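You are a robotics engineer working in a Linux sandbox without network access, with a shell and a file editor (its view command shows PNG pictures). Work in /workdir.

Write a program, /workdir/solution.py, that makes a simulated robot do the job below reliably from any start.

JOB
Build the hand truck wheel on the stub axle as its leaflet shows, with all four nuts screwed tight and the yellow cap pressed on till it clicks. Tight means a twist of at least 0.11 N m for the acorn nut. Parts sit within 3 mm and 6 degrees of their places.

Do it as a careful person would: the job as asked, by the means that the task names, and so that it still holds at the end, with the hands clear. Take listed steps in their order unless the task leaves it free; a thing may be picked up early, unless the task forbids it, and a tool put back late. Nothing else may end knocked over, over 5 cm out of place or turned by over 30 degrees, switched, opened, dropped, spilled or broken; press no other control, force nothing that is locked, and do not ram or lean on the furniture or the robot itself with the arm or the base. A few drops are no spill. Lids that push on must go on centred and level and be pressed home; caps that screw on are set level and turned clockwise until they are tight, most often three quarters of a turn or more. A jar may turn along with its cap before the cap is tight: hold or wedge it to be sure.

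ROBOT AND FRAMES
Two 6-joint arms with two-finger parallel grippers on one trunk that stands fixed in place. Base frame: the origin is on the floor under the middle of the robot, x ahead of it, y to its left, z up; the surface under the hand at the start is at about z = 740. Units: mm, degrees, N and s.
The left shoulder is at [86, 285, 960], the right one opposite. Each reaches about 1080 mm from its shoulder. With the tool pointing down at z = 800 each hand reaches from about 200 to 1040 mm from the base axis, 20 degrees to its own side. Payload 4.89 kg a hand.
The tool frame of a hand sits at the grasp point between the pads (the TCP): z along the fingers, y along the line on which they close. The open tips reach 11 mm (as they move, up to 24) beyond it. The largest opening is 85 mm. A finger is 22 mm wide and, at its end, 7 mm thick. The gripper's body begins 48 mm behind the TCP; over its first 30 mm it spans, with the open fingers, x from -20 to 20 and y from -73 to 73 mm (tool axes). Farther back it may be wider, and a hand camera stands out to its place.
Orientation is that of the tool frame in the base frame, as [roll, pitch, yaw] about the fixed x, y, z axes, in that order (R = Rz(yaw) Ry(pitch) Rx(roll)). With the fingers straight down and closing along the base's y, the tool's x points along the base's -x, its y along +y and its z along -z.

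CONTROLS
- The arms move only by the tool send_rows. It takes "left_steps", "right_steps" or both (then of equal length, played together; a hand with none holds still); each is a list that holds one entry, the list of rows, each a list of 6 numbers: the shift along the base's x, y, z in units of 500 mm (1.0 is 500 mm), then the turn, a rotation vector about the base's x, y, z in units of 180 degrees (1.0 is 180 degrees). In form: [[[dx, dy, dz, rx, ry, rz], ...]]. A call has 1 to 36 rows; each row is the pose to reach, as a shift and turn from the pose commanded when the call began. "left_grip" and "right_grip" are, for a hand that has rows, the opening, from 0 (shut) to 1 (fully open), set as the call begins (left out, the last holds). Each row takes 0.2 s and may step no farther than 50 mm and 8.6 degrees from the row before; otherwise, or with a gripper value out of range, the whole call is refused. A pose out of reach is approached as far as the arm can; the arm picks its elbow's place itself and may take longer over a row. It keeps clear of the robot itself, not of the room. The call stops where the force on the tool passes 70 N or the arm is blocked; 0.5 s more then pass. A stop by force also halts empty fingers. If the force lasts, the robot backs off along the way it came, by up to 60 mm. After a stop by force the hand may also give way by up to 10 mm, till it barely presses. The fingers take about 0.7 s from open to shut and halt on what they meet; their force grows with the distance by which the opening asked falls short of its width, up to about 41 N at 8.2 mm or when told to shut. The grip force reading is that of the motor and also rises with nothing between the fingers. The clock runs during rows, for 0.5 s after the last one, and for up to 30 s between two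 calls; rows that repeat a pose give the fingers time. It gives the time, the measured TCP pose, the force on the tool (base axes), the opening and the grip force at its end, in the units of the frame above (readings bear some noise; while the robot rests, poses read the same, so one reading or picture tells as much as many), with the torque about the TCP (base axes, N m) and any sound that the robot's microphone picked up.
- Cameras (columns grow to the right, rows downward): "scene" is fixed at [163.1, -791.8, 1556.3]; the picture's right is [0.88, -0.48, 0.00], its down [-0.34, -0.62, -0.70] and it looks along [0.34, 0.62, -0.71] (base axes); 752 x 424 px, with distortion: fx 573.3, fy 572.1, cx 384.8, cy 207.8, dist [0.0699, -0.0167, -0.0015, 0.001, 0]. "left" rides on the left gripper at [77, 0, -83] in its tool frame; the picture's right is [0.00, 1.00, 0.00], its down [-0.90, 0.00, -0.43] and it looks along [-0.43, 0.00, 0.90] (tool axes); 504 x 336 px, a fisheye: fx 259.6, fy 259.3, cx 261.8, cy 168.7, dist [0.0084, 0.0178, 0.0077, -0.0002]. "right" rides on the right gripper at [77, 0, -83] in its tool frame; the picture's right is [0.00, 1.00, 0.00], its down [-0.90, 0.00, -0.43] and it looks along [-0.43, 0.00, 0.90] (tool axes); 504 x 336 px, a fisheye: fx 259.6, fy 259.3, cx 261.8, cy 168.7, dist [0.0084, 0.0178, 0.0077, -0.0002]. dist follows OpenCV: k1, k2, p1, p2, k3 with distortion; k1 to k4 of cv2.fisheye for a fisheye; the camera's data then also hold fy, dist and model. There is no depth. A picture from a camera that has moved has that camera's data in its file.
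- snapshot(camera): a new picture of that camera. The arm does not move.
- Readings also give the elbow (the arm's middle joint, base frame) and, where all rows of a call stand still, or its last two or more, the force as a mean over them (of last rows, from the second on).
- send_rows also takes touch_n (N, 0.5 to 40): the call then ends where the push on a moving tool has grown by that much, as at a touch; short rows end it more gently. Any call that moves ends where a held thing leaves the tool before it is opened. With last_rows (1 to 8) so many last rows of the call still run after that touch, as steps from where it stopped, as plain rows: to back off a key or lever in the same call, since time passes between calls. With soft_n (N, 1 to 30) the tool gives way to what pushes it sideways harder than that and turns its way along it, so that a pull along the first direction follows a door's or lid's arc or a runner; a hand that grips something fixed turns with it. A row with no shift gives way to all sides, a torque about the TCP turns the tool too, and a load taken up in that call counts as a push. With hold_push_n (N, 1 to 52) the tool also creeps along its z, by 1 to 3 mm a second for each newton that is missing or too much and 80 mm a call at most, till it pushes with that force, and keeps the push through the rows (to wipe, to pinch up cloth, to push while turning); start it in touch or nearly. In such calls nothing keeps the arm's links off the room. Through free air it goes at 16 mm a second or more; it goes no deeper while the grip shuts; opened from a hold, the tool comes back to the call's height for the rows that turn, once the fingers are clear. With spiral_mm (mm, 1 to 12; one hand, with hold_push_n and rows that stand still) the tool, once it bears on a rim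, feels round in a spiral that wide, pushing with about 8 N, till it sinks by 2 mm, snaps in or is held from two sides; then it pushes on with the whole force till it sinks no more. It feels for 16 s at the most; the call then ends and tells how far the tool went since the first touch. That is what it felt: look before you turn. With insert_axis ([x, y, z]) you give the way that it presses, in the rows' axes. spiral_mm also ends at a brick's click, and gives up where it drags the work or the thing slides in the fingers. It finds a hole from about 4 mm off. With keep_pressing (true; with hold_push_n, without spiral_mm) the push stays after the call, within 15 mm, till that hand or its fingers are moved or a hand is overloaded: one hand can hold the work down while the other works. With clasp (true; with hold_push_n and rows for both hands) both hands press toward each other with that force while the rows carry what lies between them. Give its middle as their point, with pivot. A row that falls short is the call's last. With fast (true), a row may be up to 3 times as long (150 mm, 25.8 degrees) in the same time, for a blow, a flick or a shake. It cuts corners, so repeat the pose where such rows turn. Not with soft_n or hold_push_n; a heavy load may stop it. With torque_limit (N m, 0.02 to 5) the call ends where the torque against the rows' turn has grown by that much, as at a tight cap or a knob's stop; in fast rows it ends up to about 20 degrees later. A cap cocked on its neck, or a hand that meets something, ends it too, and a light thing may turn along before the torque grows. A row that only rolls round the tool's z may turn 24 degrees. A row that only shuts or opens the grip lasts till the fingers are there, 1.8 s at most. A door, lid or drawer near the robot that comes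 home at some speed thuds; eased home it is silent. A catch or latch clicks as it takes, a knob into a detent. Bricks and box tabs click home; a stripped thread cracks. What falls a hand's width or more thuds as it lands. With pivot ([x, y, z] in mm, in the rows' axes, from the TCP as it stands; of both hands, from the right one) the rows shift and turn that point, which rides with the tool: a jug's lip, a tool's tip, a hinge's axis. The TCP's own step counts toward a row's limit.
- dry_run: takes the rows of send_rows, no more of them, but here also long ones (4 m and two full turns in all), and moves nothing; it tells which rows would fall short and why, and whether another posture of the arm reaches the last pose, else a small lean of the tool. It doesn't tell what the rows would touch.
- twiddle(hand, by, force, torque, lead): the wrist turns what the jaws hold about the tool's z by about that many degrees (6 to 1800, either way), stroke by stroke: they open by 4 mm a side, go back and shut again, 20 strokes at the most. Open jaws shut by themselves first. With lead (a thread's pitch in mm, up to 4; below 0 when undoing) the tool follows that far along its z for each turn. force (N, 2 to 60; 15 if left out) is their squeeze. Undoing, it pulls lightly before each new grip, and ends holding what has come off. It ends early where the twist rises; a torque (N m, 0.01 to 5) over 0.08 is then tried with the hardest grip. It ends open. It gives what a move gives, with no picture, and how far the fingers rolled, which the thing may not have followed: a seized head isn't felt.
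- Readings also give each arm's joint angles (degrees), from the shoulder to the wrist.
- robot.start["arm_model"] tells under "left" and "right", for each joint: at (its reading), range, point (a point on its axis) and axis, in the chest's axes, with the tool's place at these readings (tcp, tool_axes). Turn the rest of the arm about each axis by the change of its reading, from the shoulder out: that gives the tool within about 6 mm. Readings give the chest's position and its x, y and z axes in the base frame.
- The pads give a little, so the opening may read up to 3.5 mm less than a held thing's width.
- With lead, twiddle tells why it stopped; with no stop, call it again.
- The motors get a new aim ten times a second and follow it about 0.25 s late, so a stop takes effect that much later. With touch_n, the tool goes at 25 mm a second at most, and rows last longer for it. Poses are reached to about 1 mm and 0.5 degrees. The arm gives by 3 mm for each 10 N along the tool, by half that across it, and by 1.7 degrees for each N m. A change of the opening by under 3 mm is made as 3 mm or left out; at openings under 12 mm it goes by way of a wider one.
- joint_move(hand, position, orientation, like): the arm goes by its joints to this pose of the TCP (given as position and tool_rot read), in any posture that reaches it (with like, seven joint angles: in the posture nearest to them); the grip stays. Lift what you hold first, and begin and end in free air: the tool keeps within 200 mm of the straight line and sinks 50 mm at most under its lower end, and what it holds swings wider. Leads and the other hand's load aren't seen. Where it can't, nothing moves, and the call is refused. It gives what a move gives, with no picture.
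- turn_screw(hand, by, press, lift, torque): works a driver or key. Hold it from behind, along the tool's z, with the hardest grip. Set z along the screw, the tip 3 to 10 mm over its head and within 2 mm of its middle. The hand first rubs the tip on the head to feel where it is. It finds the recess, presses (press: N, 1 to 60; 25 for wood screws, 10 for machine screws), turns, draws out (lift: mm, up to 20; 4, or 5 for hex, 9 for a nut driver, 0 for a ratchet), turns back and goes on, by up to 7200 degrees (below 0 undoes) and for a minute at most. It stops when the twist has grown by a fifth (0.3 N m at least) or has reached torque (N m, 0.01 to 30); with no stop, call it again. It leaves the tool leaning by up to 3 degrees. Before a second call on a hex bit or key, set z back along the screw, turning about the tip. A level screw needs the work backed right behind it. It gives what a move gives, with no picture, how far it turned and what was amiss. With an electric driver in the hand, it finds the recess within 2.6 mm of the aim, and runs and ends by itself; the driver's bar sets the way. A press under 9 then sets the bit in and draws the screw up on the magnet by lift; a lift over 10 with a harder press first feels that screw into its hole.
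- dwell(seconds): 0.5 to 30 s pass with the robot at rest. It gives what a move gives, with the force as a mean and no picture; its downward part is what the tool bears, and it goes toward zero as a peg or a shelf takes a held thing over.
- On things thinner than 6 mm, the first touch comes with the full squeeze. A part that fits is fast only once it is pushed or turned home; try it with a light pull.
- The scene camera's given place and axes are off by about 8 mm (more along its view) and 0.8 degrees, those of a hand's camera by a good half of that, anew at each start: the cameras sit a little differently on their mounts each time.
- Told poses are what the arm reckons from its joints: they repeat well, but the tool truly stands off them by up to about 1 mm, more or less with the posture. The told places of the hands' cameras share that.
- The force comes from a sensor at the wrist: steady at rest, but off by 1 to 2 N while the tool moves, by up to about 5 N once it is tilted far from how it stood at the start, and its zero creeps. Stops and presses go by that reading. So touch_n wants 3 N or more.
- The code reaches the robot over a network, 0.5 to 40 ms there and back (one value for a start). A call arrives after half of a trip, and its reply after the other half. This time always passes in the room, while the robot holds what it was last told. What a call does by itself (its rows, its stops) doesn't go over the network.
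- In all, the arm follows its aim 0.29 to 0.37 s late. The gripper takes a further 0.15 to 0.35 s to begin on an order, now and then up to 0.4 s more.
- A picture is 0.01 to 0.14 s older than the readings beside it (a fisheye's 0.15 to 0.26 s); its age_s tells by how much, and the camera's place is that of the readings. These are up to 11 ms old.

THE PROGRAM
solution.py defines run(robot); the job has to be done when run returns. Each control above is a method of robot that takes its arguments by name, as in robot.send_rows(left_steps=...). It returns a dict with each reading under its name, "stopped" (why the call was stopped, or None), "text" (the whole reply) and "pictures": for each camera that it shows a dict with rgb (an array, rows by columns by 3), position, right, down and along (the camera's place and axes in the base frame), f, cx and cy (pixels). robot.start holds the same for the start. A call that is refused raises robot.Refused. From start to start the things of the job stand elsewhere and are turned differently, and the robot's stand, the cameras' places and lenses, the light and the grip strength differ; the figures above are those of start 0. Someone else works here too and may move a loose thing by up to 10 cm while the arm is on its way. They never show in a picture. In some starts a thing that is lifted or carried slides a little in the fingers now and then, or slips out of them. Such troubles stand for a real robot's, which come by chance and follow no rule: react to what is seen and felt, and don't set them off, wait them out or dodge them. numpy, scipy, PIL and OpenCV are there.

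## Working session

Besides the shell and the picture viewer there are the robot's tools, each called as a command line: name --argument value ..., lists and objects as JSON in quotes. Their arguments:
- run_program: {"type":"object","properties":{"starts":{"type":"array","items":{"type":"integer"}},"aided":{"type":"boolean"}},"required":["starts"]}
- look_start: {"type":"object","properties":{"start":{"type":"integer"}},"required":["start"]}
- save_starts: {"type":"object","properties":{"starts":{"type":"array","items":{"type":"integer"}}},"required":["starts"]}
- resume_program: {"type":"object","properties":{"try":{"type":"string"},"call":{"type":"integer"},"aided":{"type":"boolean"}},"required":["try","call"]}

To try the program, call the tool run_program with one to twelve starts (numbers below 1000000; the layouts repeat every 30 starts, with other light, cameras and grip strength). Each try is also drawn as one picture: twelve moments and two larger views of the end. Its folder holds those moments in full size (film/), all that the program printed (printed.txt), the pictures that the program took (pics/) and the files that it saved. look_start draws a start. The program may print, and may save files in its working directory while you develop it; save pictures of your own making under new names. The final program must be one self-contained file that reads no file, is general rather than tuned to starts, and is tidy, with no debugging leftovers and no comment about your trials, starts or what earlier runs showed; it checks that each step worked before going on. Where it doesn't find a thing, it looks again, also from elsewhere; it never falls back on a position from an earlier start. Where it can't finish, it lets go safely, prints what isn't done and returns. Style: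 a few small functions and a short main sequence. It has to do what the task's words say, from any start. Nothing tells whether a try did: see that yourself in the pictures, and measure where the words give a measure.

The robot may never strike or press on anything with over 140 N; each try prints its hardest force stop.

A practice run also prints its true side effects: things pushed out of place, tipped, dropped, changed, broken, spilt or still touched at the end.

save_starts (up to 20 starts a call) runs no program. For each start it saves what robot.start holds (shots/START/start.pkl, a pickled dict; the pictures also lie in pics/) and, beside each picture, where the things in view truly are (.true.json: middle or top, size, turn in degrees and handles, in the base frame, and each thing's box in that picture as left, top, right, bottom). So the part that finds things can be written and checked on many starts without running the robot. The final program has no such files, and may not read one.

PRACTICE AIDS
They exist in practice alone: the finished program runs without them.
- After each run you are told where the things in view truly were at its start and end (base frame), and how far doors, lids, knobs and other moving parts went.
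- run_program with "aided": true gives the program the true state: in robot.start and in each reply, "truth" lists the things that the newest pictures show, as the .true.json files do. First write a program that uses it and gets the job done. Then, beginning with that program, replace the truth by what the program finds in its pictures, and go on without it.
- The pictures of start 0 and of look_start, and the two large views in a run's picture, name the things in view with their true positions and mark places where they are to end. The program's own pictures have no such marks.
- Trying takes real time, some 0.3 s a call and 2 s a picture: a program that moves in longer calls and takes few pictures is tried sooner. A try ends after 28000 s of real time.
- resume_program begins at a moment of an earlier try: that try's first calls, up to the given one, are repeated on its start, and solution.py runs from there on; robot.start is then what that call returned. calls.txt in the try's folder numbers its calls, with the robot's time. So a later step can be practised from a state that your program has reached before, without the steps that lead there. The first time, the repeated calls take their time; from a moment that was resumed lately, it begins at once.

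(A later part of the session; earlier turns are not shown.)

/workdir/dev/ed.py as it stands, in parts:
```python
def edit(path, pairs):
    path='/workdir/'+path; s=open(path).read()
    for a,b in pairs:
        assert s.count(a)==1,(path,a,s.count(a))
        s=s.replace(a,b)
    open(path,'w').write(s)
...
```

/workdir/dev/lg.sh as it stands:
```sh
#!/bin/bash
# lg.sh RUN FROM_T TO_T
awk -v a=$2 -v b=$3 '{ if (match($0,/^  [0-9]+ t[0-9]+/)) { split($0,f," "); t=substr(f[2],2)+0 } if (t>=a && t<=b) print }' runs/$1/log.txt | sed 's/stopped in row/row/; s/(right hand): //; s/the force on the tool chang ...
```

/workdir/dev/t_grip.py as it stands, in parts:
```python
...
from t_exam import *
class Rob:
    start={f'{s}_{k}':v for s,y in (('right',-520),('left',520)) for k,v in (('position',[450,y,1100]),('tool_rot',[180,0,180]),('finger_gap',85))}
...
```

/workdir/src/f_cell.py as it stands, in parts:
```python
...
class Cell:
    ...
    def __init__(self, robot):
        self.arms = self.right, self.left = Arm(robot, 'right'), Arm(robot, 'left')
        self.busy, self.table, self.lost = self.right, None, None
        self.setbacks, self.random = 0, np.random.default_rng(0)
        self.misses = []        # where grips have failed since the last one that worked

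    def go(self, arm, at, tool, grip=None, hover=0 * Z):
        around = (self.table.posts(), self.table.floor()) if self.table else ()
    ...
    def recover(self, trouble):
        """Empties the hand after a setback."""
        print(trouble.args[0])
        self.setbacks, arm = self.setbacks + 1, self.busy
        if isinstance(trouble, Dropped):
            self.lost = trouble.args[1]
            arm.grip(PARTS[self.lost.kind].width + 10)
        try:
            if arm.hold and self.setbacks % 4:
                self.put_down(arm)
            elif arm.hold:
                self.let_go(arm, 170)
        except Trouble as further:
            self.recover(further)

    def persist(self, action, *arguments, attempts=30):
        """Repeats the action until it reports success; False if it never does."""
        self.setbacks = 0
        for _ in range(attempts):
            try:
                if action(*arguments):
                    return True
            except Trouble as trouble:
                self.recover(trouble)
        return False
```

```bash
cd /workdir && bash dev/lg.sh 027_start82 780 900 200 | grep -v "travel\|spin" | head -50
```

```text
  568 t780 r take.grip 1 {'grip': 0} p[605.3 198.8 766.8] F[ 0.1 -2.   0.9] Tz-0.02 gap13.2 q[39, 58, 58, 116, 90, -109]   
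DROP nut [ 27.17  27.54 113.15] r93 a99 z7 t98
!!! DROP nut
  574 t787 r recover.grip 1 {'grip': 23} p[691.9  27.2 879.7] F[ 0.1 -0.7  0.2] Tz-0.02 gap22.4 q[25, 44, 67, 112, 90, -65]   
==== fetch (Step(kind='nut', seat=69.5, entry=85, ledge=0.0, drive=7.5, stud=0),) call 574 t787 collar[ 841. -209.]0.24 nut[ 825. -243.]0.40 cap[ 758. -248.]1.00 collar[ 816. -224.]0.44 collar[ 818. -
 FIT match #577 moved [0.05 0.17 0.  ] turned [ 0.    0.   -0.01] len 196 sharp 2.05 (([664.83,  -0.43, 773.  ]), (-1.3), ([665.0, 0.0, 799.0], 89.0))
 WHEEL #577 True [664.83  -0.43 740.  ] yaw -1.3 ([665.0, 0.0, 799.0], -1.0)
 FIT is_on #577 moved [0.48 0.94 6.4 ] turned [ 0.99 -0.61  0.01] len 216 sharp 1.24 nut c[692.64  26.58 827.4 ] tilt 1.2 yaw -1.3 dir 58 | err [ 42.64 -65.42  80.4 ] true tilt 98 yaw -110.0
  580 t794 r grip_on_site.lower 7 {'touch_n': 6} p[691.5  25.7 843.8] F[-0.1 -1.5  1.2] Tz-0.01 gap24.8 q[25, 46, 69, 116, 90, 26]   
  581 t796 r grip_on_site.grip 1 {'grip': 0} p[691.6  26.  844. ] F[ 0.6 -0.3  1.2] Tz-0.03 gap7.6 q[25, 46, 69, 116, 90, 26]   
  582 t797 r grip_on_site.grip 1 {'grip': 25} p[691.6  26.  844.1] F[ 0.1 -1.6  0.6] Tz-0.01 gap24.8 q[25, 46, 69, 116, 90, 26]   
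EXAMINE nut [590.94 -18.05 831.5 ] 0.39 for nut
EXAMINE nut [600.94  43.95 837.5 ] 0.40 for nut
EXAMINE nut [588.94   9.95 831.5 ] 0.35 for nut
EXAMINE nut [ 824.77 -242.59  751.  ] 0.40 for nut
 MEASURE #608 merit 53.5 clarity 2.02 washer c[ 829.72 -242.53  755.38] tilt 0.0 yaw -0.0 dir -180 | err [-0.28 -0.53  0.38] true tilt 0 yaw -90.0
 MEASURE #608 merit 4.5 clarity 0.66 washer c[ 832.95 -229.65  772.35] tilt 84.5 yaw -5.9 dir 179 | err [ 2.95 12.35 17.35] true tilt 0 yaw -90.0
 MEASURE #608 merit 6.3 clarity 0.80 nut c[ 826.76 -240.63  745.88] tilt 91.4 yaw -90.3 dir -2 | err [ 176.76 -332.63   -1.12] true tilt 98 yaw -110.0
!!! no nut found
EXAMINE nut [652.77  99.41 751.  ] 0.39 for nut
 MEASURE #635 merit 7.1 clarity 0.89 washer c[644.85  89.35 769.11] tilt 105.4 yaw -26.2 dir -80 | err [-185.15  331.35   14.11] true tilt 0 yaw -90.0
 MEASURE #635 merit 10.1 clarity 1.02 nut c[652.04  91.01 747.45] tilt 0.0 yaw -0.4 dir -180 | err [ 2.04 -0.99  0.45] true tilt 98 yaw -110.0
 MEASURE #635 merit 8.9 clarity 0.94 nut c[654.98  97.64 762.92] tilt 0.0 yaw 4.6 dir -180 | err [ 4.98  5.64 15.92] true tilt 98 yaw -110.0
 FIT recognise #635 moved [0.2  0.79 0.  ] turned [0.   0.   0.29] len 300 sharp 1.12 nut c[652.24  91.81 751.5 ] tilt 0.0 yaw -0.1 dir -180 | err [ 2.24 -0.19  4.5 ] true tilt 98 yaw -110.0
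TAKE nut [652.24  91.81 751.5 ] aside=False
!!! there is no way to grip the nut
EXAMINE nut [652.24  91.81 751.5 ] 0.00 for nut
 MEASURE #640 merit 6.3 clarity 0.83 washer c[648.17  86.96 751.97] tilt 54.9 yaw -15.8 dir 164 | err [-181.83  328.96   -3.03] true tilt 0 yaw -90.0
 MEASURE #640 merit 3.5 clarity 0.60 washer c[655.67 105.74 770.83] tilt 94.8 yaw -33.5 dir -81 | err [-174.33  347.74   15.83] true tilt 0 yaw -90.0
 MEASURE #640 merit 16.2 clarity 1.32 nut c[649.72  90.61 746.77] tilt 94.4 yaw 168.2 dir -109 | err [-0.28 -1.39 -0.23] true tilt 98 yaw -110.0
 FIT recognise #640 moved [-0.    0.56  0.  ] turned [ 0.   -0.   -0.04] len 352 sharp 1.69 nut c[649.74  91.2  747.5 ] tilt 90.0 yaw 161.3 dir -109 | err [-0.26 -0.8   0.5 ] true tilt 98 yaw -110.0
TAKE nut [649.74  91.2  747.5 ] aside=False
!!! there is no way to grip the nut
EXAMINE nut [649.74  91.2  747.5 ] 0.00 for nut
 MEASURE #645 merit 5.2 clarity 0.74 washer c[650.44  90.11 755.97] tilt 89.3 yaw -170.9 dir -26 | err [-179.56  332.11    0.97] true tilt 0 yaw -90.0
 MEASURE #645 merit 15.5 clarity 1.29 nut c[649.25  91.11 747.67] tilt 95.4 yaw 170.3 dir -107 | err [-0.75 -0.89  0.67] true tilt 98 yaw -110.0
 FIT recognise #645 moved [0.24 0.24 0.  ] turned [ 0.   -0.    0.34] len 353 sharp 1.71 nut c[649.44  91.42 747.5 ] tilt 90.0 yaw 163.2 dir -107 | err [-0.56 -0.58  0.5 ] true tilt 98 yaw -110.0
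TAKE nut [649.44  91.42 747.5 ] aside=False
!!! there is no way to grip the nut
EXAMINE nut [649.44  91.42 747.5 ] 0.00 for nut
 MEASURE #650 merit 6.1 clarity 0.81 washer c[648.69  97.32 761.17] tilt 65.9 yaw -7.5 dir 172 | err [-181.31  339.32    6.17] true tilt 0 yaw -90.0
 MEASURE #650 merit 17.2 clarity 1.36 nut c[649.48  90.6  746.38] tilt 94.9 yaw 169.3 dir -108 | err [-0.52 -1.4  -0.62] true tilt 98 yaw -110.0
 FIT recognise #650 moved [0.05 0.89 0.  ] turned [ 0.   -0.    0.78] len 358 sharp 1.73 nut c[649.39  91.57 747.5 ] tilt 90.0 yaw 162.6 dir -107 | err [-0.61 -0.43  0.5 ] true tilt 98 yaw -110.0
TAKE nut [649.39  91.57 747.5 ] aside=False
!!! there is no way to grip the nut
EXAMINE washer [ 832.77 -242.59  751.  ] 0.75 for nut
 MEASURE #655 merit 55.0 clarity 2.04 washer c[ 829.65 -242.36  755.65] tilt 0.0 yaw -0.0 dir -180 | err [-0.35 -0.36  0.65] true tilt 0 yaw -90.0
 MEASURE #655 merit 10.1 clarity 0.94 washer c[ 822.94 -243.59  771.66] tilt 64.5 yaw -170.8 dir 8 | err [-7.06 -1.59 16.66] true tilt 0 yaw -90.0
 MEASURE #655 merit 7.4 clarity 0.90 nut c[ 841.83 -250.24  747.58] tilt 127.5 yaw 87.1 dir 71 | err [ 191.83 -342.24    0.58] true tilt 98 yaw -110.0
 MEASURE #655 merit 5.9 clarity 0.77 nut c[ 825.89 -240.51  747.53] tilt 89.0 yaw -94.5 dir -3 | err [ 175.89 -332.51    0.53] true tilt 98 yaw -110.0
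```

```bash
cd /workdir && bash dev/lg.sh 027_start81 1580 1800 200 | grep -v "travel\|spin" | head -90
```

```text
DROP washer [ -0.11  -0.2  112.82] r40 a-73 z76 t161
!!! DROP washer
  1147 t1584 r recover.grip 1 {'grip': 42} p[664.1   0.2 876.8] F[ 1.6 -0.2  0.1] Tz0.02 gap41.2 q[24, 39, 76, 116, 90, -162]   
==== fetch (Step(kind='washer', seat=79, entry=98, ledge=79, drive=0.0, stud=None),) call 1147 t1584 nut[478. 301.]1.00 collar[723.   3.]0.47 collar[719. -41.]0.24 collar[900. 202.]0.25 cap[ 808. -423
 FIT match #1150 moved [-1.2  -0.62  0.  ] turned [0. 0. 0.] len 331 sharp 1.90 (([663.19,   0.06, 773.  ]), (7.1), ([665.0, 0.0, 799.0], 7.0))
 WHEEL #1150 True [663.19   0.06 740.  ] yaw 7.1 ([665.0, 0.0, 799.0], 7.0)
 FIT is_on #1150 moved [-0.28 -0.87  0.19] turned [ 1.24 -0.04 -0.01] len 326 sharp 1.89 washer c[664.1   -0.22 820.69] tilt 1.2 yaw 7.1 dir 88 | err [-11.9   37.78   4.69] true tilt 161 yaw -168.0
EXAMINE washer [675.08 -36.72 813.5 ] 0.89 for washer
 MEASURE #1161 merit 66.7 clarity 2.44 washer c[675.27 -38.03 816.67] tilt 17.9 yaw -87.7 dir -70 | err [-0.73 -0.03  0.67] true tilt 161 yaw -168.0
 MEASURE #1161 merit 13.1 clarity 1.12 washer c[673.18 -49.36 840.54] tilt 102.5 yaw -160.7 dir -102 | err [ -2.82 -11.36  24.54] true tilt 161 yaw -168.0
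 MEASURE #1161 merit 12.6 clarity 1.11 nut c[671.28 -44.27 822.69] tilt 89.4 yaw 38.2 dir 129 | err [192.28  29.73  70.69] true tilt 0 yaw 123.0
 MEASURE #1161 merit 16.1 clarity 1.19 nut c[672.32 -12.47 837.72] tilt 0.0 yaw -6.8 dir -180 | err [193.32  61.53  85.72] true tilt 0 yaw 123.0
TAKE washer [675.27 -38.03 816.67] aside=False
  1164 t1605 r take.lower 9 {'touch_n': 6} p[675.5 -38.  840.8] F[-1.  -1.4  3.7] Tz0.0 gap51.6 q[31, 47, 73, 112, 122, -76]   
  1165 t1606 r take.grip 1 {'grip': 0} p[675.  -37.1 841.4] F[-0.4  2.   4.4] Tz-0.04 gap0.0 q[32, 47, 73, 113, 122, -76]   
  1166 t1609 r take.grip 1 {'grip': 51} p[674.6 -36.9 842.3] F[-1.7 -0.4  1.3] Tz0.01 gap51.3 q[32, 47, 73, 113, 122, -76]   
!!! the fingers missed the washer
EXAMINE washer [675.27 -38.03 816.67] 0.00 for washer
 MEASURE #1172 merit 61.9 clarity 2.36 washer c[689.23 -32.35 816.86] tilt 21.0 yaw 169.4 dir -44 | err [-0.77  0.65  0.86] true tilt 159 yaw -162.0
 MEASURE #1172 merit 12.1 clarity 1.02 washer c[684.18  -7.24 850.06] tilt 51.1 yaw -11.0 dir 169 | err [-5.82 25.76 34.06] true tilt 159 yaw -162.0
 MEASURE #1172 merit 12.2 clarity 1.10 nut c[682.37 -36.1  818.39] tilt 90.4 yaw 16.0 dir 105 | err [203.37  37.9   66.39] true tilt 0 yaw 123.0
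 MEASURE #1172 merit 8.9 clarity 0.90 nut c[652.81 -39.62 826.02] tilt 0.0 yaw 12.9 dir -180 | err [173.81  34.38  74.02] true tilt 0 yaw 123.0
 MEASURE #1172 merit 4.8 clarity 0.67 washer c[681.14 -36.88 818.56] tilt 54.8 yaw -134.1 dir 47 | err [-8.86 -3.88  2.56] true tilt 159 yaw -162.0
TAKE washer [689.23 -32.35 816.86] aside=False
  1175 t1623 r take.lower 8 {'touch_n': 6} p[682.5 -26.  837.9] F[ 1.1 -0.3  2.9] Tz-0.02 gap51.6 q[24, 42, 79, 123, 96, -112]   
  1176 t1624 r take.grip 1 {'grip': 0} p[683.9 -26.8 839.9] F[ 4.  -0.7  5.6] Tz-0.07 gap7.5 q[24, 42, 79, 124, 96, -112]   
  1177 t1627 r take.grip 1 {'grip': 51} p[684.  -26.3 840.2] F[1.5 0.5 1.7] Tz-0.02 gap51.3 q[24, 42, 79, 124, 96, -112]   
!!! the fingers missed the washer
EXAMINE washer [689.23 -32.35 816.86] 0.00 for washer
 MEASURE #1183 merit 69.1 clarity 2.30 washer c[674.99 -50.85 819.42] tilt 0.0 yaw 0.1 dir -180 | err [-1.01  0.15  0.42] true tilt 180 yaw -137.0
 MEASURE #1183 merit 11.8 clarity 1.05 washer c[689.03 -57.41 843.12] tilt 95.9 yaw -108.3 dir -49 | err [13.03 -6.41 24.12] true tilt 180 yaw -137.0
 MEASURE #1183 merit 9.1 clarity 0.96 nut c[667.33 -47.74 818.27] tilt 88.9 yaw -40.1 dir 51 | err [188.33  26.26  66.27] true tilt 0 yaw 123.0
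 MEASURE #1183 merit 11.2 clarity 1.00 nut c[683.59 -38.98 833.49] tilt 0.0 yaw 28.3 dir -180 | err [204.59  35.02  81.49] true tilt 0 yaw 123.0
 MEASURE #1183 merit 5.6 clarity 0.72 washer c[686.03 -32.17 815.98] tilt 54.1 yaw -6.6 dir 174 | err [10.03 18.83 -3.02] true tilt 180 yaw -137.0
TAKE washer [674.99 -50.85 819.42] aside=False
  1186 t1642 r take.lower 8 {'touch_n': 6} p[674.6 -47.5 840.9] F[ 0.5 -0.4  1. ] Tz-0.05 gap51.3 q[25, 42, 77, 117, 105, 101]   
  1187 t1643 r take.grip 1 {'grip': 0} p[674.5 -47.1 843.2] F[-0.8  0.6  5.6] Tz-0.03 gap0.0 q[25, 42, 77, 117, 105, 101]   
  1188 t1646 r take.grip 1 {'grip': 51} p[674.1 -46.6 843.5] F[ 0.5 -0.5  0.5] Tz-0.06 gap51.6 q[26, 42, 77, 117, 105, 101]   
!!! the fingers missed the washer
EXAMINE washer [674.99 -50.85 819.42] 0.00 for washer
 MEASURE #1194 merit 75.8 clarity 2.44 washer c[687.57 -48.42 820.09] tilt 0.0 yaw 0.0 dir -180 | err [-1.43  0.58  1.09] true tilt 177 yaw -127.0
 MEASURE #1194 merit 14.5 clarity 1.13 washer c[691.25 -53.63 834.86] tilt 17.0 yaw 113.4 dir -68 | err [ 2.25 -4.63 15.86] true tilt 177 yaw -127.0
 MEASURE #1194 merit 14.1 clarity 1.13 nut c[687.57 -34.61 833.45] tilt 0.0 yaw -9.8 dir -180 | err [208.57  39.39  81.45] true tilt 0 yaw 123.0
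 MEASURE #1194 merit 5.1 clarity 0.70 washer c[678.23 -46.89 824.15] tilt 56.1 yaw 172.8 dir -6 | err [-10.77   2.11   5.15] true tilt 177 yaw -127.0
TAKE washer [687.57 -48.42 820.09] aside=False
  1197 t1662 r take.lower 8 {'touch_n': 6} p[690.4 -44.6 840.6] F[ 1.7 -1.4  2.5] Tz0.0 gap51.6 q[20, 41, 79, 121, 90, -40]   
  1198 t1664 r take.grip 1 {'grip': 0} p[689.4 -43.1 841.5] F[-0.3  3.1  4.6] Tz0.0 gap8.1 q[20, 41, 79, 120, 90, -40]   
  1199 t1666 r take.grip 1 {'grip': 51} p[689.  -42.7 841.8] F[1.  0.4 1.2] Tz0.0 gap51.9 q[20, 41, 79, 120, 90, -39]   
!!! the fingers missed the washer
EXAMINE washer [621.08  63.28 819.5 ] 0.30 for washer
EXAMINE nut [505.08 123.28 751.  ] 0.91 for washer
 MEASURE #1210 merit 17.8 clarity 1.28 nut c[504.28 125.16 747.84] tilt 89.8 yaw 35.4 dir -92 | err [0.28 0.16 0.84] true tilt 90 yaw 180.0
 MEASURE #1210 merit 7.2 clarity 0.84 washer c[504.76 120.39 748.48] tilt 47.4 yaw 4.4 dir -175 | err [-167.24  158.39  -67.52] true tilt 162 yaw -131.0
 FIT recognise #1210 moved [0.22 0.04 0.  ] turned [0.   0.   0.73] len 446 sharp 1.28 nut c[504.35 125.21 747.5 ] tilt 90.0 yaw -1.3 dir -91 | err [0.35 0.21 0.5 ] true tilt 90 yaw 180.0
EXAMINE nut [478.3 301.3 751.5] 1.00 for washer
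 MEASURE #1215 merit 24.5 clarity 1.51 nut c[478.75 301.17 751.25] tilt 0.0 yaw -3.2 dir -180 | err [-0.25  1.17 -0.75] true tilt 0 yaw -30.0
 MEASURE #1215 merit 3.7 clarity 0.64 washer c[478.07 297.41 750.37] tilt 93.1 yaw -88.9 dir -40 | err [-193.93  335.41  -65.63] true tilt 162 yaw -131.0
 FIT recognise #1215 moved [ 0.01 -0.08  0.  ] turned [ 0.    0.   -0.23] len 383 sharp 1.55 nut c[478.76 301.08 751.5 ] tilt 0.0 yaw -3.5 dir -180 | err [-0.24  1.08 -0.5 ] true tilt 0 yaw -30.0
EXAMINE nut [808.38 268.68 751.  ] 0.85 for washer
 MEASURE #1222 merit 21.1 clarity 1.47 nut c[810.98 268.53 747.28] tilt 92.2 yaw -59.8 dir -88 | err [0.98 0.53 0.28] true tilt 90 yaw -177.0
 FIT recognise #1222 moved [-0.01  0.09  0.  ] turned [-0.   -0.   -0.22] len 411 sharp 1.48 nut c[811.01 268.63 747.5 ] tilt 90.0 yaw 2.1 dir -88 | err [1.01 0.63 0.5 ] true tilt 90 yaw -177.0
EXAMINE nut [470.28 -75.52 751.  ] 0.42 for washer
 MEASURE #1229 merit 17.1 clarity 1.25 nut c[479.33 -74.58 752.96] tilt 0.0 yaw -14.8 dir -180 | err [ 0.33 -0.58  0.96] true tilt 0 yaw 123.0
 FIT recognise #1229 moved [0.   0.36 0.  ] turned [ 0.    0.   -1.34] len 378 sharp 1.33 nut c[479.33 -74.22 751.5 ] tilt 0.0 yaw -16.1 dir -180 | err [ 0.33 -0.22 -0.5 ] true tilt 0 yaw 123.0
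EXAMINE collar [662.16  89.17 751.  ] 0.66 for washer
 MEASURE #1236 merit 4.9 clarity 0.78 washer c[663.35  84.39 751.86] tilt 62.1 yaw -91.0 dir 94 | err [ -8.65 122.39 -64.14] true tilt 162 yaw -131.0
EXAMINE collar [736.16  55.17 751.  ] 0.57 for washer
 MEASURE #1241 merit 8.8 clarity 0.97 washer c[729.39  43.8  820.41] tilt 12.1 yaw -127.0 dir 33 | err [57.39 81.8   4.41] true tilt 162 yaw -131.0
 MEASURE #1241 merit 5.5 clarity 0.72 washer c[733.07  41.82 844.17] tilt 88.5 yaw 134.0 dir -95 | err [61.07 79.82 28.17] true tilt 162 yaw -131.0
 MEASURE #1241 merit 13.5 clarity 1.21 nut c[724.79  73.77 832.12] tilt 89.0 yaw 53.9 dir 145 | err [ -85.21 -194.23   85.12] true tilt 90 yaw -177.0
 MEASURE #1241 merit 11.5 clarity 1.11 nut c[747.29  37.01 833.99] tilt 95.3 yaw 87.8 dir 169 | err [ -62.71 -230.99   86.99] true tilt 90 yaw -177.0
EXAMINE nut [724.79  73.77 831.92] 1.00 for washer
!!! no washer found
EXAMINE washer [623.18  63.48 819.5 ] 0.34 for washer
EXAMINE washer [687.57 -48.42 820.09] 0.00 for washer
```

```bash
cd /workdir && cat dev/build.py dev/ed.py; awk 'length>120{print FILENAME": "FNR": "length}' src/*.py; cat out/exam2.txt | tail; ls runs | tail -30; cat dev/x_drop.py
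```

```text
# build.py [final] [resume RUN CALL] [stop N] [extra FILE]
import sys,glob,pickle,base64
a=sys.argv[1:]
s=''.join(open(f).read() for f in sorted(glob.glob('/workdir/src/[a-y]_*.py')))
if 'final' not in a:
    f=open('/workdir/dev/footer.py').read()
    if 'resume' in a:
        i=a.index('resume'); st=pickle.load(open(a[i+1]+'/states.pkl','rb'))[int(a[i+2])]
        f=f.replace('RESUME = None','RESUME = '+repr(base64.b64encode(pickle.dumps(st))))
    if 'stop' in a: f=f.replace('STOP = 99','STOP = '+a[a.index('stop')+1])
    if 'extra' in a: f+=open(a[a.index('extra')+1]).read()
    s+=f
open('/workdir/solution.py','w').write(s); compile(s,'s','exec'); print(len(s.split('\n')),'lines')
def edit(path, pairs):
    path='/workdir/'+path; s=open(path).read()
    for a,b in pairs:
        assert s.count(a)==1,(path,a,s.count(a))
        s=s.replace(a,b)
    open(path,'w').write(s)
def between(path,a,b,new):
    path='/workdir/'+path; s=open(path).read(); assert s.count(a)==1,(a,s.count(a)); i=s.index(a); j=s.index(b,i+1) if b else len(s)
    open(path,'w').write(s[:i]+new+s[j:])
src/c_view.py: 119: 122
src/c_view.py: 121: 127
src/c_view.py: 165: 125
src/d_table.py: 125: 123
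src/d_table.py: 160: 121
src/f_cell.py: 133: 126
src/f_cell.py: 256: 124
src/f_cell.py: 266: 123
024_start76
024_start77
024_start78
024_start79
025_start68
025_start69
025_start70
025_start71
025_start72
025_start73
026_start69
026_start71
026_start72
026_start74
026_start75
026_start76
026_start77
026_start78
026_start79
026_start80
027_start81
027_start82
027_start83
027_start84
027_start85
027_start86
027_start87
027_start88
027_start89
027_start90


# dev only: lets go of a carried part on the way
_rng, _move, _dropped = None, Arm.move, {}
RATE = .4
def move(arm, poses, **o):
    global _rng
    if _rng is None: _rng = np.random.default_rng(int(abs(arm.robot.start['pictures']['scene']['rgb'].sum())) + Spy.n)
    caller = sys._getframe(1).f_code.co_name
    if not (arm.hold and caller == 'travel' and len(poses) > 4 and _dropped.get(arm.hold.kind, 0) < (4 if arm.hold.kind == 'nut' else 1) and _rng.random() < RATE):
        return _move(arm, poses, **o)
    k = int(_rng.integers(2, len(poses))); kind = arm.hold.kind; _dropped[kind] = _dropped.get(kind, 0) + 1
    _move(arm, poses[:k], **o)
    hold, arm.hold = arm.hold, None
    _move(arm, poses[k:k + 3], **{**o, 'grip': hold.width + 12})
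    lost = Thing(kind, arm.at + arm.tool @ hold.foot)
    arm.robot.robot.dwell(seconds=1); Spy.n += 1
    r = arm.robot.robot.snapshot(camera='scene'); Spy.n += 1; Spy.looks.append(dict(n=Spy.n, who=['scene'], side='scene'))
    say('DROP', kind, lost.at, [(t['centre'], t['tilt']) for t in r['truth'] if KIND.get(t['name'].split()[-1]) == kind])
    raise Dropped(f'DROP {kind} at {lost.at.round()}', lost)
Arm.move = move
```

```bash
cd /workdir && python3 - <<'E'
import sys; sys.path.insert(0,'dev')
from ed import *
edit('src/f_cell.py',[
("        self.misses = []        # where grips have failed since the last one that worked\n",
 "        self.misses = []        # where grips have failed since the last one that worked\n        self.troubles = Trouble, robot.Refused\n"),
("        except Trouble as further:","        except self.troubles as further:"),
("            except Trouble as trouble:\n                self.recover(trouble)","            except self.troubles as trouble:\n                self.recover(trouble)"),
])
E
sed -i 's/class Rob:/class Rob:\n    Refused=KeyError/' dev/t_grip.py; grep -n "class Rob\|class Fake\|Cell(" dev/t_*.py | head; python3 dev/build.py
```

```text
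dev/t_grip.py:4:class Rob:
dev/t_grip.py:12:    cell=Cell(Rob()); cell.table=tb; got=[]
dev/t_plan.py:4:class Fake:
dev/t_plan.py:40:    ax,T=LAY[n]; rob=Fake(); cell=rob.cell=Cell(rob); tb=cell.table=Table(np.array([*ax,TABLE])); out=[]
1506 lines
```

run_program --starts '[91,92,93,94,95,96,97,98,99,112,113,114]' --aided true

```text
start 91: the program ran to its end; ended at 1107 s after 703 calls; force stops 0; side effects: none; picture: runs/028_start91/film.png
truly, at the start (base frame, mm): axle collar middle [442.0, -138.0, 748.0], turned -161.0 degrees; axle washer middle [775.0, -225.0, 755.0], turned -89.0 degrees; ball bearing middle [735.0, -91.0, 745.0], turned 113.0 degrees; wheel hub middle [408.0, -273.0, 766.0], turned -84.0 degrees; spacer sleeve middle [536.0, -77.0, 752.0], turned 79.0 degrees; ball bearing middle [710.0, -403.0, 745.0], turned 110.0 degrees; foam tire middle [473.0, 216.0, 766.0], turned 127.0 degrees; rim plate middle [629.0, -521.0, 746.0], turned -161.0 degrees; axle washer middle [780.0, -292.0, 755.0], turned -90.0 degrees; acorn nut middle [676.0, 230.0, 747.0], turned 22.0 degrees; acorn nut middle [755.0, 62.0, 747.0], turned 119.0 degrees; acorn nut middle [704.0, 287.0, 747.0], turned 159.0 degrees; acorn nut middle [704.0, 25.0, 747.0], turned 121.0 degrees; axle cap middle [723.0, -201.0, 751.0], turned -157.0 degrees
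truly, at the end (base frame, mm): axle collar middle [615.0, -50.0, 762.0], turned -156.0 degrees; axle washer middle [615.0, -50.0, 821.0], turned -91.0 degrees; ball bearing middle [615.0, -50.0, 778.0], turned 150.0 degrees; wheel hub middle [616.0, -51.0, 799.0], turned -91.0 degrees; spacer sleeve middle [615.0, -50.0, 796.0], turned 56.0 degrees; ball bearing middle [615.0, -50.0, 814.0], turned 119.0 degrees; foam tire middle [616.0, -51.0, 795.0], turned 127.0 degrees; rim plate middle [615.0, -51.0, 813.0], turned -91.0 degrees; axle washer middle [615.0, -50.0, 771.0], turned 153.0 degrees; acorn nut middle [589.0, -24.0, 821.0], turned -137.0 degrees; acorn nut middle [643.0, -25.0, 821.0], turned -135.0 degrees; acorn nut middle [642.0, -79.0, 821.0], turned -19.0 degrees; acorn nut middle [588.0, -77.0, 821.0], turned -103.0 degrees; axle cap middle [615.0, -50.0, 834.0], turned -120.0 degrees
[128] the washer does not go on
[1107] The wheel is built.

start 92: the program ran to its end; ended at 946 s after 631 calls; force stops 0; side effects: none; picture: runs/028_start92/film.png
truly, at the start (base frame, mm): axle collar middle [599.0, -277.0, 748.0], turned 15.0 degrees; axle washer middle [880.0, -378.0, 755.0], turned -90.0 degrees; ball bearing middle [815.0, -318.0, 745.0], turned 140.0 degrees; wheel hub middle [607.0, -406.0, 766.0], turned 0.0 degrees; spacer sleeve middle [622.0, -575.0, 752.0], turned 148.0 degrees; ball bearing middle [956.0, -500.0, 745.0], turned 15.0 degrees; foam tire middle [516.0, -95.0, 766.0], turned 25.0 degrees; rim plate middle [809.0, -590.0, 746.0], turned -137.0 degrees; axle washer middle [876.0, -451.0, 755.0], turned -89.0 degrees; acorn nut middle [866.0, 84.0, 747.0], turned -110.0 degrees; acorn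 nut middle [501.0, 94.0, 747.0], turned -16.0 degrees; acorn nut middle [869.0, 225.0, 747.0], turned 168.0 degrees; acorn nut middle [731.0, 181.0, 747.0], turned -102.0 degrees; axle cap middle [1042.0, -518.0, 751.0], turned 20.0 degrees
truly, at the end (base frame, mm): axle washer middle [715.0, -200.0, 821.0], turned -22.0 degrees; wheel hub middle [715.0, -201.0, 799.0], turned -1.0 degrees; foam tire middle [714.0, -202.0, 795.0], turned -24.0 degrees; rim plate middle [715.0, -201.0, 813.0], turned 179.0 degrees; acorn nut middle [742.0, -228.0, 821.0], turned 166.0 degrees; acorn nut middle [689.0, -174.0, 821.0], turned -14.0 degrees; acorn nut middle [688.0, -227.0, 821.0], turned -132.0 degrees; axle cap middle [715.0, -200.0, 834.0], turned 89.0 degrees
[946] The wheel is built.

start 93: the program ran to its end; ended at 1322 s after 835 calls; force stops 0; side effects: none; picture: runs/028_start93/film.png
truly, at the start (base frame, mm): axle collar middle [359.0, -427.0, 748.0], turned 57.0 degrees; axle washer middle [730.0, -328.0, 755.0], turned -90.0 degrees; ball bearing middle [462.0, -365.0, 745.0], turned 61.0 degrees; wheel hub middle [680.0, -99.0, 766.0], turned -25.0 degrees; spacer sleeve middle [603.0, -325.0, 752.0], turned -102.0 degrees; ball bearing middle [703.0, -225.0, 745.0], turned 75.0 degrees; foam tire middle [502.0, 134.0, 766.0], turned 71.0 degrees; rim plate middle [561.0, -548.0, 746.0], turned 94.0 degrees; axle washer middle [730.0, -392.0, 755.0], turned -90.0 degrees; acorn nut middle [570.0, 344.0, 747.0], turned -176.0 degrees; acorn nut middle [696.0, 139.0, 747.0], turned -29.0 degrees; acorn nut middle [676.0, 265.0, 747.0], turned 46.0 degrees; acorn nut middle [581.0, 299.0, 747.0], turned -124.0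 degrees; axle cap middle [450.0, -179.0, 751.0], turned 23.0 degrees; wheel leaflet middle [891.0, -207.0, 873.0], turned -88.0 degrees
truly, at the end (base frame, mm): axle washer middle [565.0, -150.0, 821.0], turned 22.0 degrees; wheel hub middle [566.0, -150.0, 799.0], turned 1.0 degrees; foam tire middle [565.0, -149.0, 795.0], turned -8.0 degrees; rim plate middle [566.0, -149.0, 813.0], turned -179.0 degrees; acorn nut middle [593.0, -176.0, 821.0], turned -105.0 degrees; acorn nut middle [592.0, -122.0, 821.0], turned 168.0 degrees; acorn nut middle [539.0, -177.0, 821.0], turned 19.0 degrees; acorn nut middle [538.0, -123.0, 821.0], turned -134.0 degrees; axle cap middle [565.0, -150.0, 834.0], turned 65.0 degrees; filter cover middle [540.0, 760.0, 773.0], turned -90.0 degrees
[264] the fingers missed the bearing
[565] the nut is not between the fingers
[599] the fingers missed the nut
[1178] the fingers missed the washer
[1213] the fingers missed the washer
[1243] the fingers missed the washer
[1322] The wheel is built.

start 94: the program ran to its end; ended at 1151 s after 766 calls; force stops 0; side effects: none; picture: runs/028_start94/film.png
truly, at the start (base frame, mm): axle collar middle [725.0, -155.0, 748.0], turned -173.0 degrees; axle washer middle [780.0, -378.0, 755.0], turned -90.0 degrees; ball bearing middle [730.0, -293.0, 745.0], turned 157.0 degrees; wheel hub middle [508.0, -297.0, 766.0], turned -78.0 degrees; spacer sleeve middle [749.0, -209.0, 752.0], turned 83.0 degrees; ball bearing middle [680.0, -414.0, 745.0], turned 143.0 degrees; foam tire middle [454.0, -20.0, 766.0], turned 174.0 degrees; rim plate middle [517.0, -519.0, 746.0], turned -5.0 degrees; axle washer middle [780.0, -442.0, 755.0], turned -90.0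 degrees; acorn nut middle [680.0, -95.0, 747.0], turned -126.0 degrees; acorn nut middle [867.0, 112.0, 747.0], turned 99.0 degrees; acorn nut middle [705.0, 121.0, 747.0], turned 68.0 degrees; acorn nut middle [550.0, 135.0, 747.0], turned 38.0 degrees; axle cap middle [642.0, -327.0, 751.0], turned -140.0 degrees
truly, at the end (base frame, mm): axle collar middle [615.0, -200.0, 762.0], turned -173.0 degrees; axle washer middle [616.0, -200.0, 771.0], turned -109.0 degrees; ball bearing middle [615.0, -200.0, 778.0], turned -23.0 degrees; wheel hub middle [616.0, -199.0, 799.0], turned -92.0 degrees; spacer sleeve middle [615.0, -200.0, 796.0], turned 129.0 degrees; ball bearing middle [615.0, -200.0, 814.0], turned 147.0 degrees; foam tire middle [617.0, -199.0, 795.0], turned 155.0 degrees; rim plate middle [616.0, -199.0, 813.0], turned -3.0 degrees; axle washer middle [616.0, -200.0, 821.0], turned -86.0 degrees; acorn nut middle [644.0, -174.0, 821.0], turned 166.0 degrees; acorn nut middle [642.0, -227.0, 821.0], turned 147.0 degrees; acorn nut middle [588.0, -225.0, 821.0], turned 106.0 degrees; acorn nut middle [590.0, -172.0, 821.0], turned -136.0 degrees; axle cap middle [615.0, -200.0, 834.0], turned -131.0 degrees; filter cover middle [590.0, 710.0, 773.0], turned -90.0 degrees
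[144] the bearing slipped out of the fingers
[213] the cap slipped out of the fingers
[565] the nut slipped out of the fingers
[1151] The wheel is built.

start 95: the program ran to its end; ended at 991 s after 643 calls; force stops 0; side effects: none; picture: runs/028_start95/film.png
truly, at the start (base frame, mm): axle collar middle [435.0, -79.0, 748.0], turned -43.0 degrees; axle washer middle [730.0, -278.0, 755.0], turned -90.0 degrees; ball bearing middle [735.0, -145.0, 745.0], turned -15.0 degrees; wheel hub middle [403.0, -243.0, 766.0], turned -129.0 degrees; spacer sleeve middle [528.0, -426.0, 752.0], turned -7.0 degrees; ball bearing middle [740.0, -476.0, 745.0], turned -108.0 degrees; foam tire middle [584.0, 151.0, 766.0], turned -146.0 degrees; rim plate middle [477.0, -564.0, 746.0], turned 100.0 degrees; axle washer middle [728.0, -334.0, 755.0], turned -93.0 degrees; acorn nut middle [386.0, -14.0, 747.0], turned -88.0 degrees; acorn nut middle [392.0, 325.0, 747.0], turned 159.0 degrees; acorn nut middle [647.0, 333.0, 747.0], turned -39.0 degrees; acorn nut middle [802.0, 297.0, 747.0], turned -56.0 degrees; axle cap middle [634.0, -312.0, 751.0], turned 168.0 degrees; wheel leaflet middle [895.0, -179.0, 873.0], turned -92.0 degrees
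truly, at the end (base frame, mm): wheel hub middle [565.0, -99.0, 799.0], turned -91.0 degrees; ball bearing middle [565.0, -100.0, 814.0], turned -92.0 degrees; foam tire middle [566.0, -99.0, 795.0], turned -146.0 degrees; rim plate middle [565.0, -99.0, 813.0], turned 179.0 degrees; axle washer middle [565.0, -99.0, 821.0], turned -31.0 degrees; acorn nut middle [593.0, -73.0, 821.0], turned -77.0 degrees; acorn nut middle [539.0, -72.0, 821.0], turned -77.0 degrees; acorn nut middle [538.0, -125.0, 821.0], turned -135.0 degrees; acorn nut middle [591.0, -127.0, 821.0], turned -76.0 degrees; axle cap middle [565.0, -100.0, 834.0], turned -155.0 degrees; filter cover middle [540.0, 810.0, 773.0], turned -90.0 degrees
[102] the washer slipped out of the fingers
[991] The wheel is built.

start 96: the program ran to its end; ended at 1020 s after 636 calls; force stops 0; side effects: none; picture: runs/028_start96/film.png
truly, at the start (base frame, mm): axle collar middle [738.0, -162.0, 748.0], turned 140.0 degrees; axle washer middle [780.0, -328.0, 755.0], turned -90.0 degrees; ball bearing middle [600.0, -243.0, 745.0], turned -100.0 degrees; wheel hub middle [462.0, -235.0, 766.0], turned 93.0 degrees; spacer sleeve middle [661.0, -233.0, 752.0], turned 118.0 degrees; ball bearing middle [794.0, -561.0, 745.0], turned -72.0 degrees; foam tire middle [659.0, 17.0, 766.0], turned -59.0 degrees; rim plate middle [649.0, -369.0, 746.0], turned -121.0 degrees; axle washer middle [776.0, -389.0, 755.0], turned -94.0 degrees; acorn nut middle [422.0, -70.0, 747.0], turned -148.0 degrees; acorn nut middle [853.0, 288.0, 747.0], turned -170.0 degrees; acorn nut middle [936.0, 188.0, 747.0], turned -103.0 degrees; acorn nut middle [587.0, 185.0, 747.0], turned 4.0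 degrees; axle cap middle [700.0, -491.0, 751.0], turned 122.0 degrees; wheel leaflet middle [944.0, -211.0, 873.0], turned -92.0 degrees
truly, at the end (base frame, mm): axle washer middle [615.0, -150.0, 821.0], turned -24.0 degrees; wheel hub middle [615.0, -149.0, 799.0], turned 89.0 degrees; foam tire middle [614.0, -148.0, 795.0], turned -94.0 degrees; rim plate middle [615.0, -149.0, 813.0], turned -92.0 degrees; acorn nut middle [642.0, -122.0, 821.0], turned 165.0 degrees; acorn nut middle [588.0, -121.0, 821.0], turned -17.0 degrees; acorn nut middle [641.0, -176.0, 821.0], turned -79.0 degrees; acorn nut middle [587.0, -175.0, 821.0], turned -134.0 degrees; axle cap middle [615.0, -150.0, 834.0], turned 153.0 degrees
[1020] The wheel is built.

start 97: the program ran to its end; ended at 1145 s after 720 calls; force stops 0; side effects: none; picture: runs/028_start97/film.png
truly, at the start (base frame, mm): axle collar middle [761.0, 27.0, 748.0], turned 93.0 degrees; axle washer middle [780.0, -328.0, 755.0], turned -90.0 degrees; ball bearing middle [501.0, -220.0, 745.0], turned 19.0 degrees; wheel hub middle [609.0, -350.0, 766.0], turned -75.0 degrees; spacer sleeve middle [778.0, -232.0, 752.0], turned -137.0 degrees; ball bearing middle [725.0, -444.0, 745.0], turned 166.0 degrees; foam tire middle [846.0, 286.0, 766.0], turned 143.0 degrees; rim plate middle [676.0, -622.0, 746.0], turned 145.0 degrees; axle washer middle [780.0, -392.0, 755.0], turned -90.0 degrees; acorn nut middle [472.0, -154.0, 747.0], turned 151.0 degrees; acorn nut middle [726.0, 72.0, 747.0], turned -131.0 degrees; acorn nut middle [482.0, 214.0, 747.0], turned 40.0 degrees; acorn nut middle [611.0, 198.0, 747.0], turned 155.0 degrees; axle cap middle [694.0, -54.0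, 751.0], turned 28.0 degrees; wheel leaflet middle [919.0, -157.0, 873.0], turned -88.0 degrees
truly, at the end (base frame, mm): axle washer middle [615.0, -150.0, 821.0], turned -111.0 degrees; wheel hub middle [615.0, -149.0, 799.0], turned -88.0 degrees; ball bearing middle [615.0, -150.0, 814.0], turned -178.0 degrees; foam tire middle [615.0, -149.0, 795.0], turned 55.0 degrees; rim plate middle [615.0, -149.0, 813.0], turned -178.0 degrees; acorn nut middle [643.0, -175.0, 821.0], turned 167.0 degrees; acorn nut middle [641.0, -122.0, 821.0], turned -134.0 degrees; acorn nut middle [588.0, -123.0, 821.0], turned -132.0 degrees; acorn nut middle [589.0, -177.0, 821.0], turned -98.0 degrees; axle cap middle [615.0, -150.0, 834.0], turned 12.0 degrees
[280] no bearing found
[394] the rim slipped out of the fingers
[421] the rim slipped out of the fingers
[1145] The wheel is built.

start 98: the program ran to its end; ended at 1111 s after 717 calls; force stops 0; side effects: none; picture: runs/028_start98/film.png
truly, at the start (base frame, mm): axle collar middle [849.0, -296.0, 748.0], turned 112.0 degrees; axle washer middle [730.0, -178.0, 755.0], turned -90.0 degrees; ball bearing middle [655.0, -57.0, 745.0], turned 105.0 degrees; wheel hub middle [393.0, -40.0, 766.0], turned -90.0 degrees; spacer sleeve middle [643.0, -116.0, 752.0], turned 164.0 degrees; ball bearing middle [654.0, -190.0, 745.0], turned 178.0 degrees; foam tire middle [584.0, 239.0, 766.0], turned 83.0 degrees; rim plate middle [637.0, -425.0, 746.0], turned 10.0 degrees; axle washer middle [725.0, -249.0, 755.0], turned -86.0 degrees; acorn nut middle [464.0, 99.0, 747.0], turned 170.0 degrees; acorn nut middle [294.0, 319.0, 747.0], turned 46.0 degrees; acorn nut middle [673.0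, 410.0, 747.0], turned 160.0 degrees; acorn nut middle [768.0, 256.0, 747.0], turned -170.0 degrees; axle cap middle [833.0, -431.0, 751.0], turned 113.0 degrees; wheel leaflet middle [882.0, -1.0, 873.0], turned -93.0 degrees
truly, at the end (base frame, mm): axle washer middle [565.0, 0.0, 821.0], turned -20.0 degrees; wheel hub middle [565.0, -1.0, 799.0], turned -91.0 degrees; ball bearing middle [565.0, 0.0, 814.0], turned -123.0 degrees; foam tire middle [565.0, 0.0, 795.0], turned 100.0 degrees; rim plate middle [566.0, 0.0, 813.0], turned 89.0 degrees; acorn nut middle [593.0, 26.0, 821.0], turned -164.0 degrees; acorn nut middle [539.0, 27.0, 821.0], turned -137.0 degrees; acorn nut middle [592.0, -28.0, 821.0], turned -107.0 degrees; acorn nut middle [538.0, -27.0, 821.0], turned -44.0 degrees; axle cap middle [565.0, 0.0, 834.0], turned 147.0 degrees
[307] the tire slipped out of the fingers
[391] the nut slipped out of the fingers
[1111] The wheel is built.

start 99: the program ran to its end; ended at 1058 s after 655 calls; force stops 0; side effects: none; picture: runs/028_start99/film.png
truly, at the start (base frame, mm): axle collar middle [778.0, -507.0, 748.0], turned 104.0 degrees; axle washer middle [878.0, -273.0, 755.0], turned -88.0 degrees; ball bearing middle [470.0, -327.0, 745.0], turned 116.0 degrees; wheel hub middle [745.0, -304.0, 766.0], turned -121.0 degrees; spacer sleeve middle [869.0, -125.0, 752.0], turned 56.0 degrees; ball bearing middle [860.0, -445.0, 745.0], turned -12.0 degrees; foam tire middle [757.0, 199.0, 766.0], turned 171.0 degrees; rim plate middle [590.0, -547.0, 746.0], turned 143.0 degrees; axle washer middle [880.0, -342.0, 755.0], turned -90.0 degrees; acorn nut middle [564.0, 61.0, 747.0], turned 130.0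 degrees; acorn nut middle [889.0, 343.0, 747.0], turned 102.0 degrees; acorn nut middle [669.0, 31.0, 747.0], turned -77.0 degrees; acorn nut middle [841.0, 381.0, 747.0], turned -11.0 degrees; axle cap middle [1015.0, -389.0, 751.0], turned 18.0 degrees
truly, at the end (base frame, mm): wheel hub middle [715.0, -99.0, 799.0], turned -90.0 degrees; foam tire middle [715.0, -99.0, 795.0], turned -170.0 degrees; rim plate middle [715.0, -99.0, 813.0], turned -180.0 degrees; axle washer middle [715.0, -99.0, 821.0], turned -21.0 degrees; acorn nut middle [689.0, -126.0, 821.0], turned -103.0 degrees; acorn nut middle [688.0, -72.0, 821.0], turned -137.0 degrees; acorn nut middle [742.0, -125.0, 821.0], turned -13.0 degrees; axle cap middle [715.0, -100.0, 834.0], turned 55.0 degrees
[1058] The wheel is built.

start 112: the program ran to its end; ended at 1088 s after 834 calls; force stops 0; side effects: none; picture: runs/028_start112/film.png
truly, at the start (base frame, mm): axle collar middle [856.0, -375.0, 748.0], turned 63.0 degrees; axle washer middle [830.0, -178.0, 755.0], turned -90.0 degrees; ball bearing middle [847.0, 3.0, 745.0], turned 83.0 degrees; wheel hub middle [635.0, -168.0, 766.0], turned -26.0 degrees; spacer sleeve middle [711.0, -303.0, 752.0], turned 105.0 degrees; ball bearing middle [693.0, -399.0, 745.0], turned 48.0 degrees; foam tire middle [481.0, 238.0, 766.0], turned 41.0 degrees; rim plate middle [437.0, -310.0, 746.0], turned -174.0 degrees; axle washer middle [830.0, -242.0, 755.0], turned -90.0 degrees; acorn nut middle [700.0, 293.0, 747.0], turned 28.0 degrees; acorn nut middle [877.0, 325.0, 747.0], turned 72.0 degrees; acorn nut middle [812.0, 280.0, 747.0], turned 5.0 degrees; acorn nut middle [732.0, 423.0, 747.0],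 turned 66.0 degrees; axle cap middle [776.0, -60.0, 751.0], turned 110.0 degrees
truly, at the end (base frame, mm): wheel hub middle [664.0, 0.0, 799.0], turned -14.0 degrees; ball bearing middle [665.0, 0.0, 813.0], turned 79.0 degrees; foam tire middle [481.0, 238.0, 766.0], turned 41.0 degrees; rim plate middle [437.0, -310.0, 746.0], turned -174.0 degrees; axle washer middle [854.0, -251.0, 744.0], turned -56.0 degrees; acorn nut middle [700.0, 293.0, 747.0], turned 28.0 degrees; acorn nut middle [877.0, 325.0, 747.0], turned 72.0 degrees; acorn nut middle [812.0, 280.0, 747.0], turned 5.0 degrees; acorn nut middle [732.0, 423.0, 747.0], turned 66.0 degrees; axle cap middle [804.0, -240.0, 751.0], turned 59.0 degrees
[160] the cap slipped out of the fingers
[243] the bearing is not in its place
[267] the fingers missed the bearing
[297] the fingers missed the bearing
[318] the fingers missed the bearing
[344] the fingers missed the bearing
[478] no bearing found
[498] the fingers missed the bearing
[518] the fingers missed the bearing
[538] there is no way to grip the bearing
[571] the fingers missed the bearing
[592] the fingers missed the bearing
[611] the fingers missed the bearing
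[634] the fingers missed the bearing
[654] the fingers missed the bearing
[674] the fingers missed the bearing
[700] the fingers missed the bearing
[726] there is no way to grip the bearing
[746] there is no way to grip the bearing
[777] the fingers missed the bearing
[787] there is no way to grip the bearing
[796] there is no way to grip the bearing
[808] there is no way to grip the bearing
[830] the fingers missed the bearing
[851] the fingers missed the bearing
[872] the fingers missed the bearing
[896] the fingers missed the bearing
[924] the fingers missed the bearing
[943] the fingers missed the bearing
[962] the fingers missed the bearing
[1082] no bearing found
[1088] Not done: bearing, tire, rim, nut, nut, nut, nut, washer, cap

start 113: the program ran to its end; ended at 1170 s after 768 calls; force stops 0; side effects: none; picture: runs/028_start113/film.png
truly, at the start (base frame, mm): axle collar middle [410.0, -101.0, 748.0], turned 0.0 degrees; axle washer middle [730.0, -228.0, 755.0], turned -90.0 degrees; ball bearing middle [627.0, -181.0, 745.0], turned -15.0 degrees; wheel hub middle [472.0, -226.0, 766.0], turned 5.0 degrees; spacer sleeve middle [685.0, -22.0, 752.0], turned -171.0 degrees; ball bearing middle [777.0, -441.0, 745.0], turned 174.0 degrees; foam tire middle [576.0, 199.0, 766.0], turned -175.0 degrees; rim plate middle [589.0, -432.0, 746.0], turned -115.0 degrees; axle washer middle [730.0, -292.0, 755.0], turned -90.0 degrees; acorn nut middle [601.0, 338.0, 747.0], turned 50.0 degrees; acorn nut middle [895.0, 245.0, 747.0], turned -68.0 degrees; acorn nut middle [281.0, 179.0, 747.0], turned 175.0 degrees; acorn nut middle [721.0, 282.0, 747.0], turned 97.0 degrees; axle cap middle [579.0, -264.0, 751.0], turned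 52.0 degrees; wheel leaflet middle [882.0, -24.0, 873.0], turned -95.0 degrees
truly, at the end (base frame, mm): wheel hub middle [566.0, -50.0, 799.0], turned -1.0 degrees; foam tire middle [566.0, -50.0, 795.0], turned -171.0 degrees; rim plate middle [566.0, -50.0, 813.0], turned -92.0 degrees; axle washer middle [565.0, -50.0, 821.0], turned -89.0 degrees; acorn nut middle [540.0, -22.0, 821.0], turned 43.0 degrees; acorn nut middle [592.0, -77.0, 821.0], turned -166.0 degrees; acorn nut middle [593.0, -23.0, 821.0], turned -165.0 degrees; acorn nut middle [538.0, -76.0, 821.0], turned -136.0 degrees; axle cap middle [565.0, -50.0, 834.0], turned 37.0 degrees
[135] the bearing slipped out of the fingers
[900] the nut slipped out of the fingers
[1170] The wheel is built.

start 114: the program ran to its end; ended at 1120 s after 721 calls; force stops 0; side effects: none; picture: runs/028_start114/film.png
truly, at the start (base frame, mm): axle collar middle [455.0, -167.0, 748.0], turned -128.0 degrees; axle washer middle [730.0, -378.0, 755.0], turned -90.0 degrees; ball bearing middle [657.0, -527.0, 745.0], turned -111.0 degrees; wheel hub middle [523.0, -446.0, 766.0], turned -108.0 degrees; spacer sleeve middle [376.0, -285.0, 752.0], turned 166.0 degrees; ball bearing middle [704.0, -604.0, 745.0], turned -162.0 degrees; foam tire middle [572.0, 2.0, 766.0], turned -177.0 degrees; rim plate middle [473.0, -649.0, 746.0], turned 67.0 degrees; axle washer middle [721.0, -446.0, 753.0], turned -87.0 degrees; acorn nut middle [490.0, 219.0, 747.0], turned 173.0 degrees; acorn nut middle [539.0, 172.0, 747.0], turned 168.0 degrees; acorn nut middle [377.0, 166.0, 747.0], turned -33.0 degrees; acorn nut middle [738.0, 72.0, 747.0], turned -113.0 degrees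; axle cap middle [678.0, -240.0, 751.0], turned 74.0 degrees; wheel leaflet middle [889.0, -200.0, 873.0], turned -90.0 degrees
truly, at the end (base frame, mm): ball bearing middle [565.0, -200.0, 814.0], turned -29.0 degrees; wheel hub middle [565.0, -201.0, 799.0], turned -89.0 degrees; spacer sleeve middle [565.0, -200.0, 796.0], turned -165.0 degrees; foam tire middle [565.0, -201.0, 795.0], turned -167.0 degrees; rim plate middle [565.0, -201.0, 813.0], turned 1.0 degrees; axle washer middle [565.0, -201.0, 821.0], turned 2.0 degrees; acorn nut middle [593.0, -227.0, 821.0], turned -133.0 degrees; acorn nut middle [539.0, -228.0, 821.0], turned -129.0 degrees; acorn nut middle [538.0, -174.0, 821.0], turned -14.0 degrees; acorn nut middle [592.0, -173.0, 821.0], turned -133.0 degrees; axle cap middle [565.0, -200.0, 834.0], turned 108.0 degrees; filter cover middle [540.0, 710.0, 773.0], turned -90.0 degrees
[111] the fingers missed the washer
[156] the fingers missed the bearing
[205] the cap slipped out of the fingers
[290] no bearing found
[340] the tire slipped out of the fingers
[400] the rim slipped out of the fingers
[1120] The wheel is built.
```

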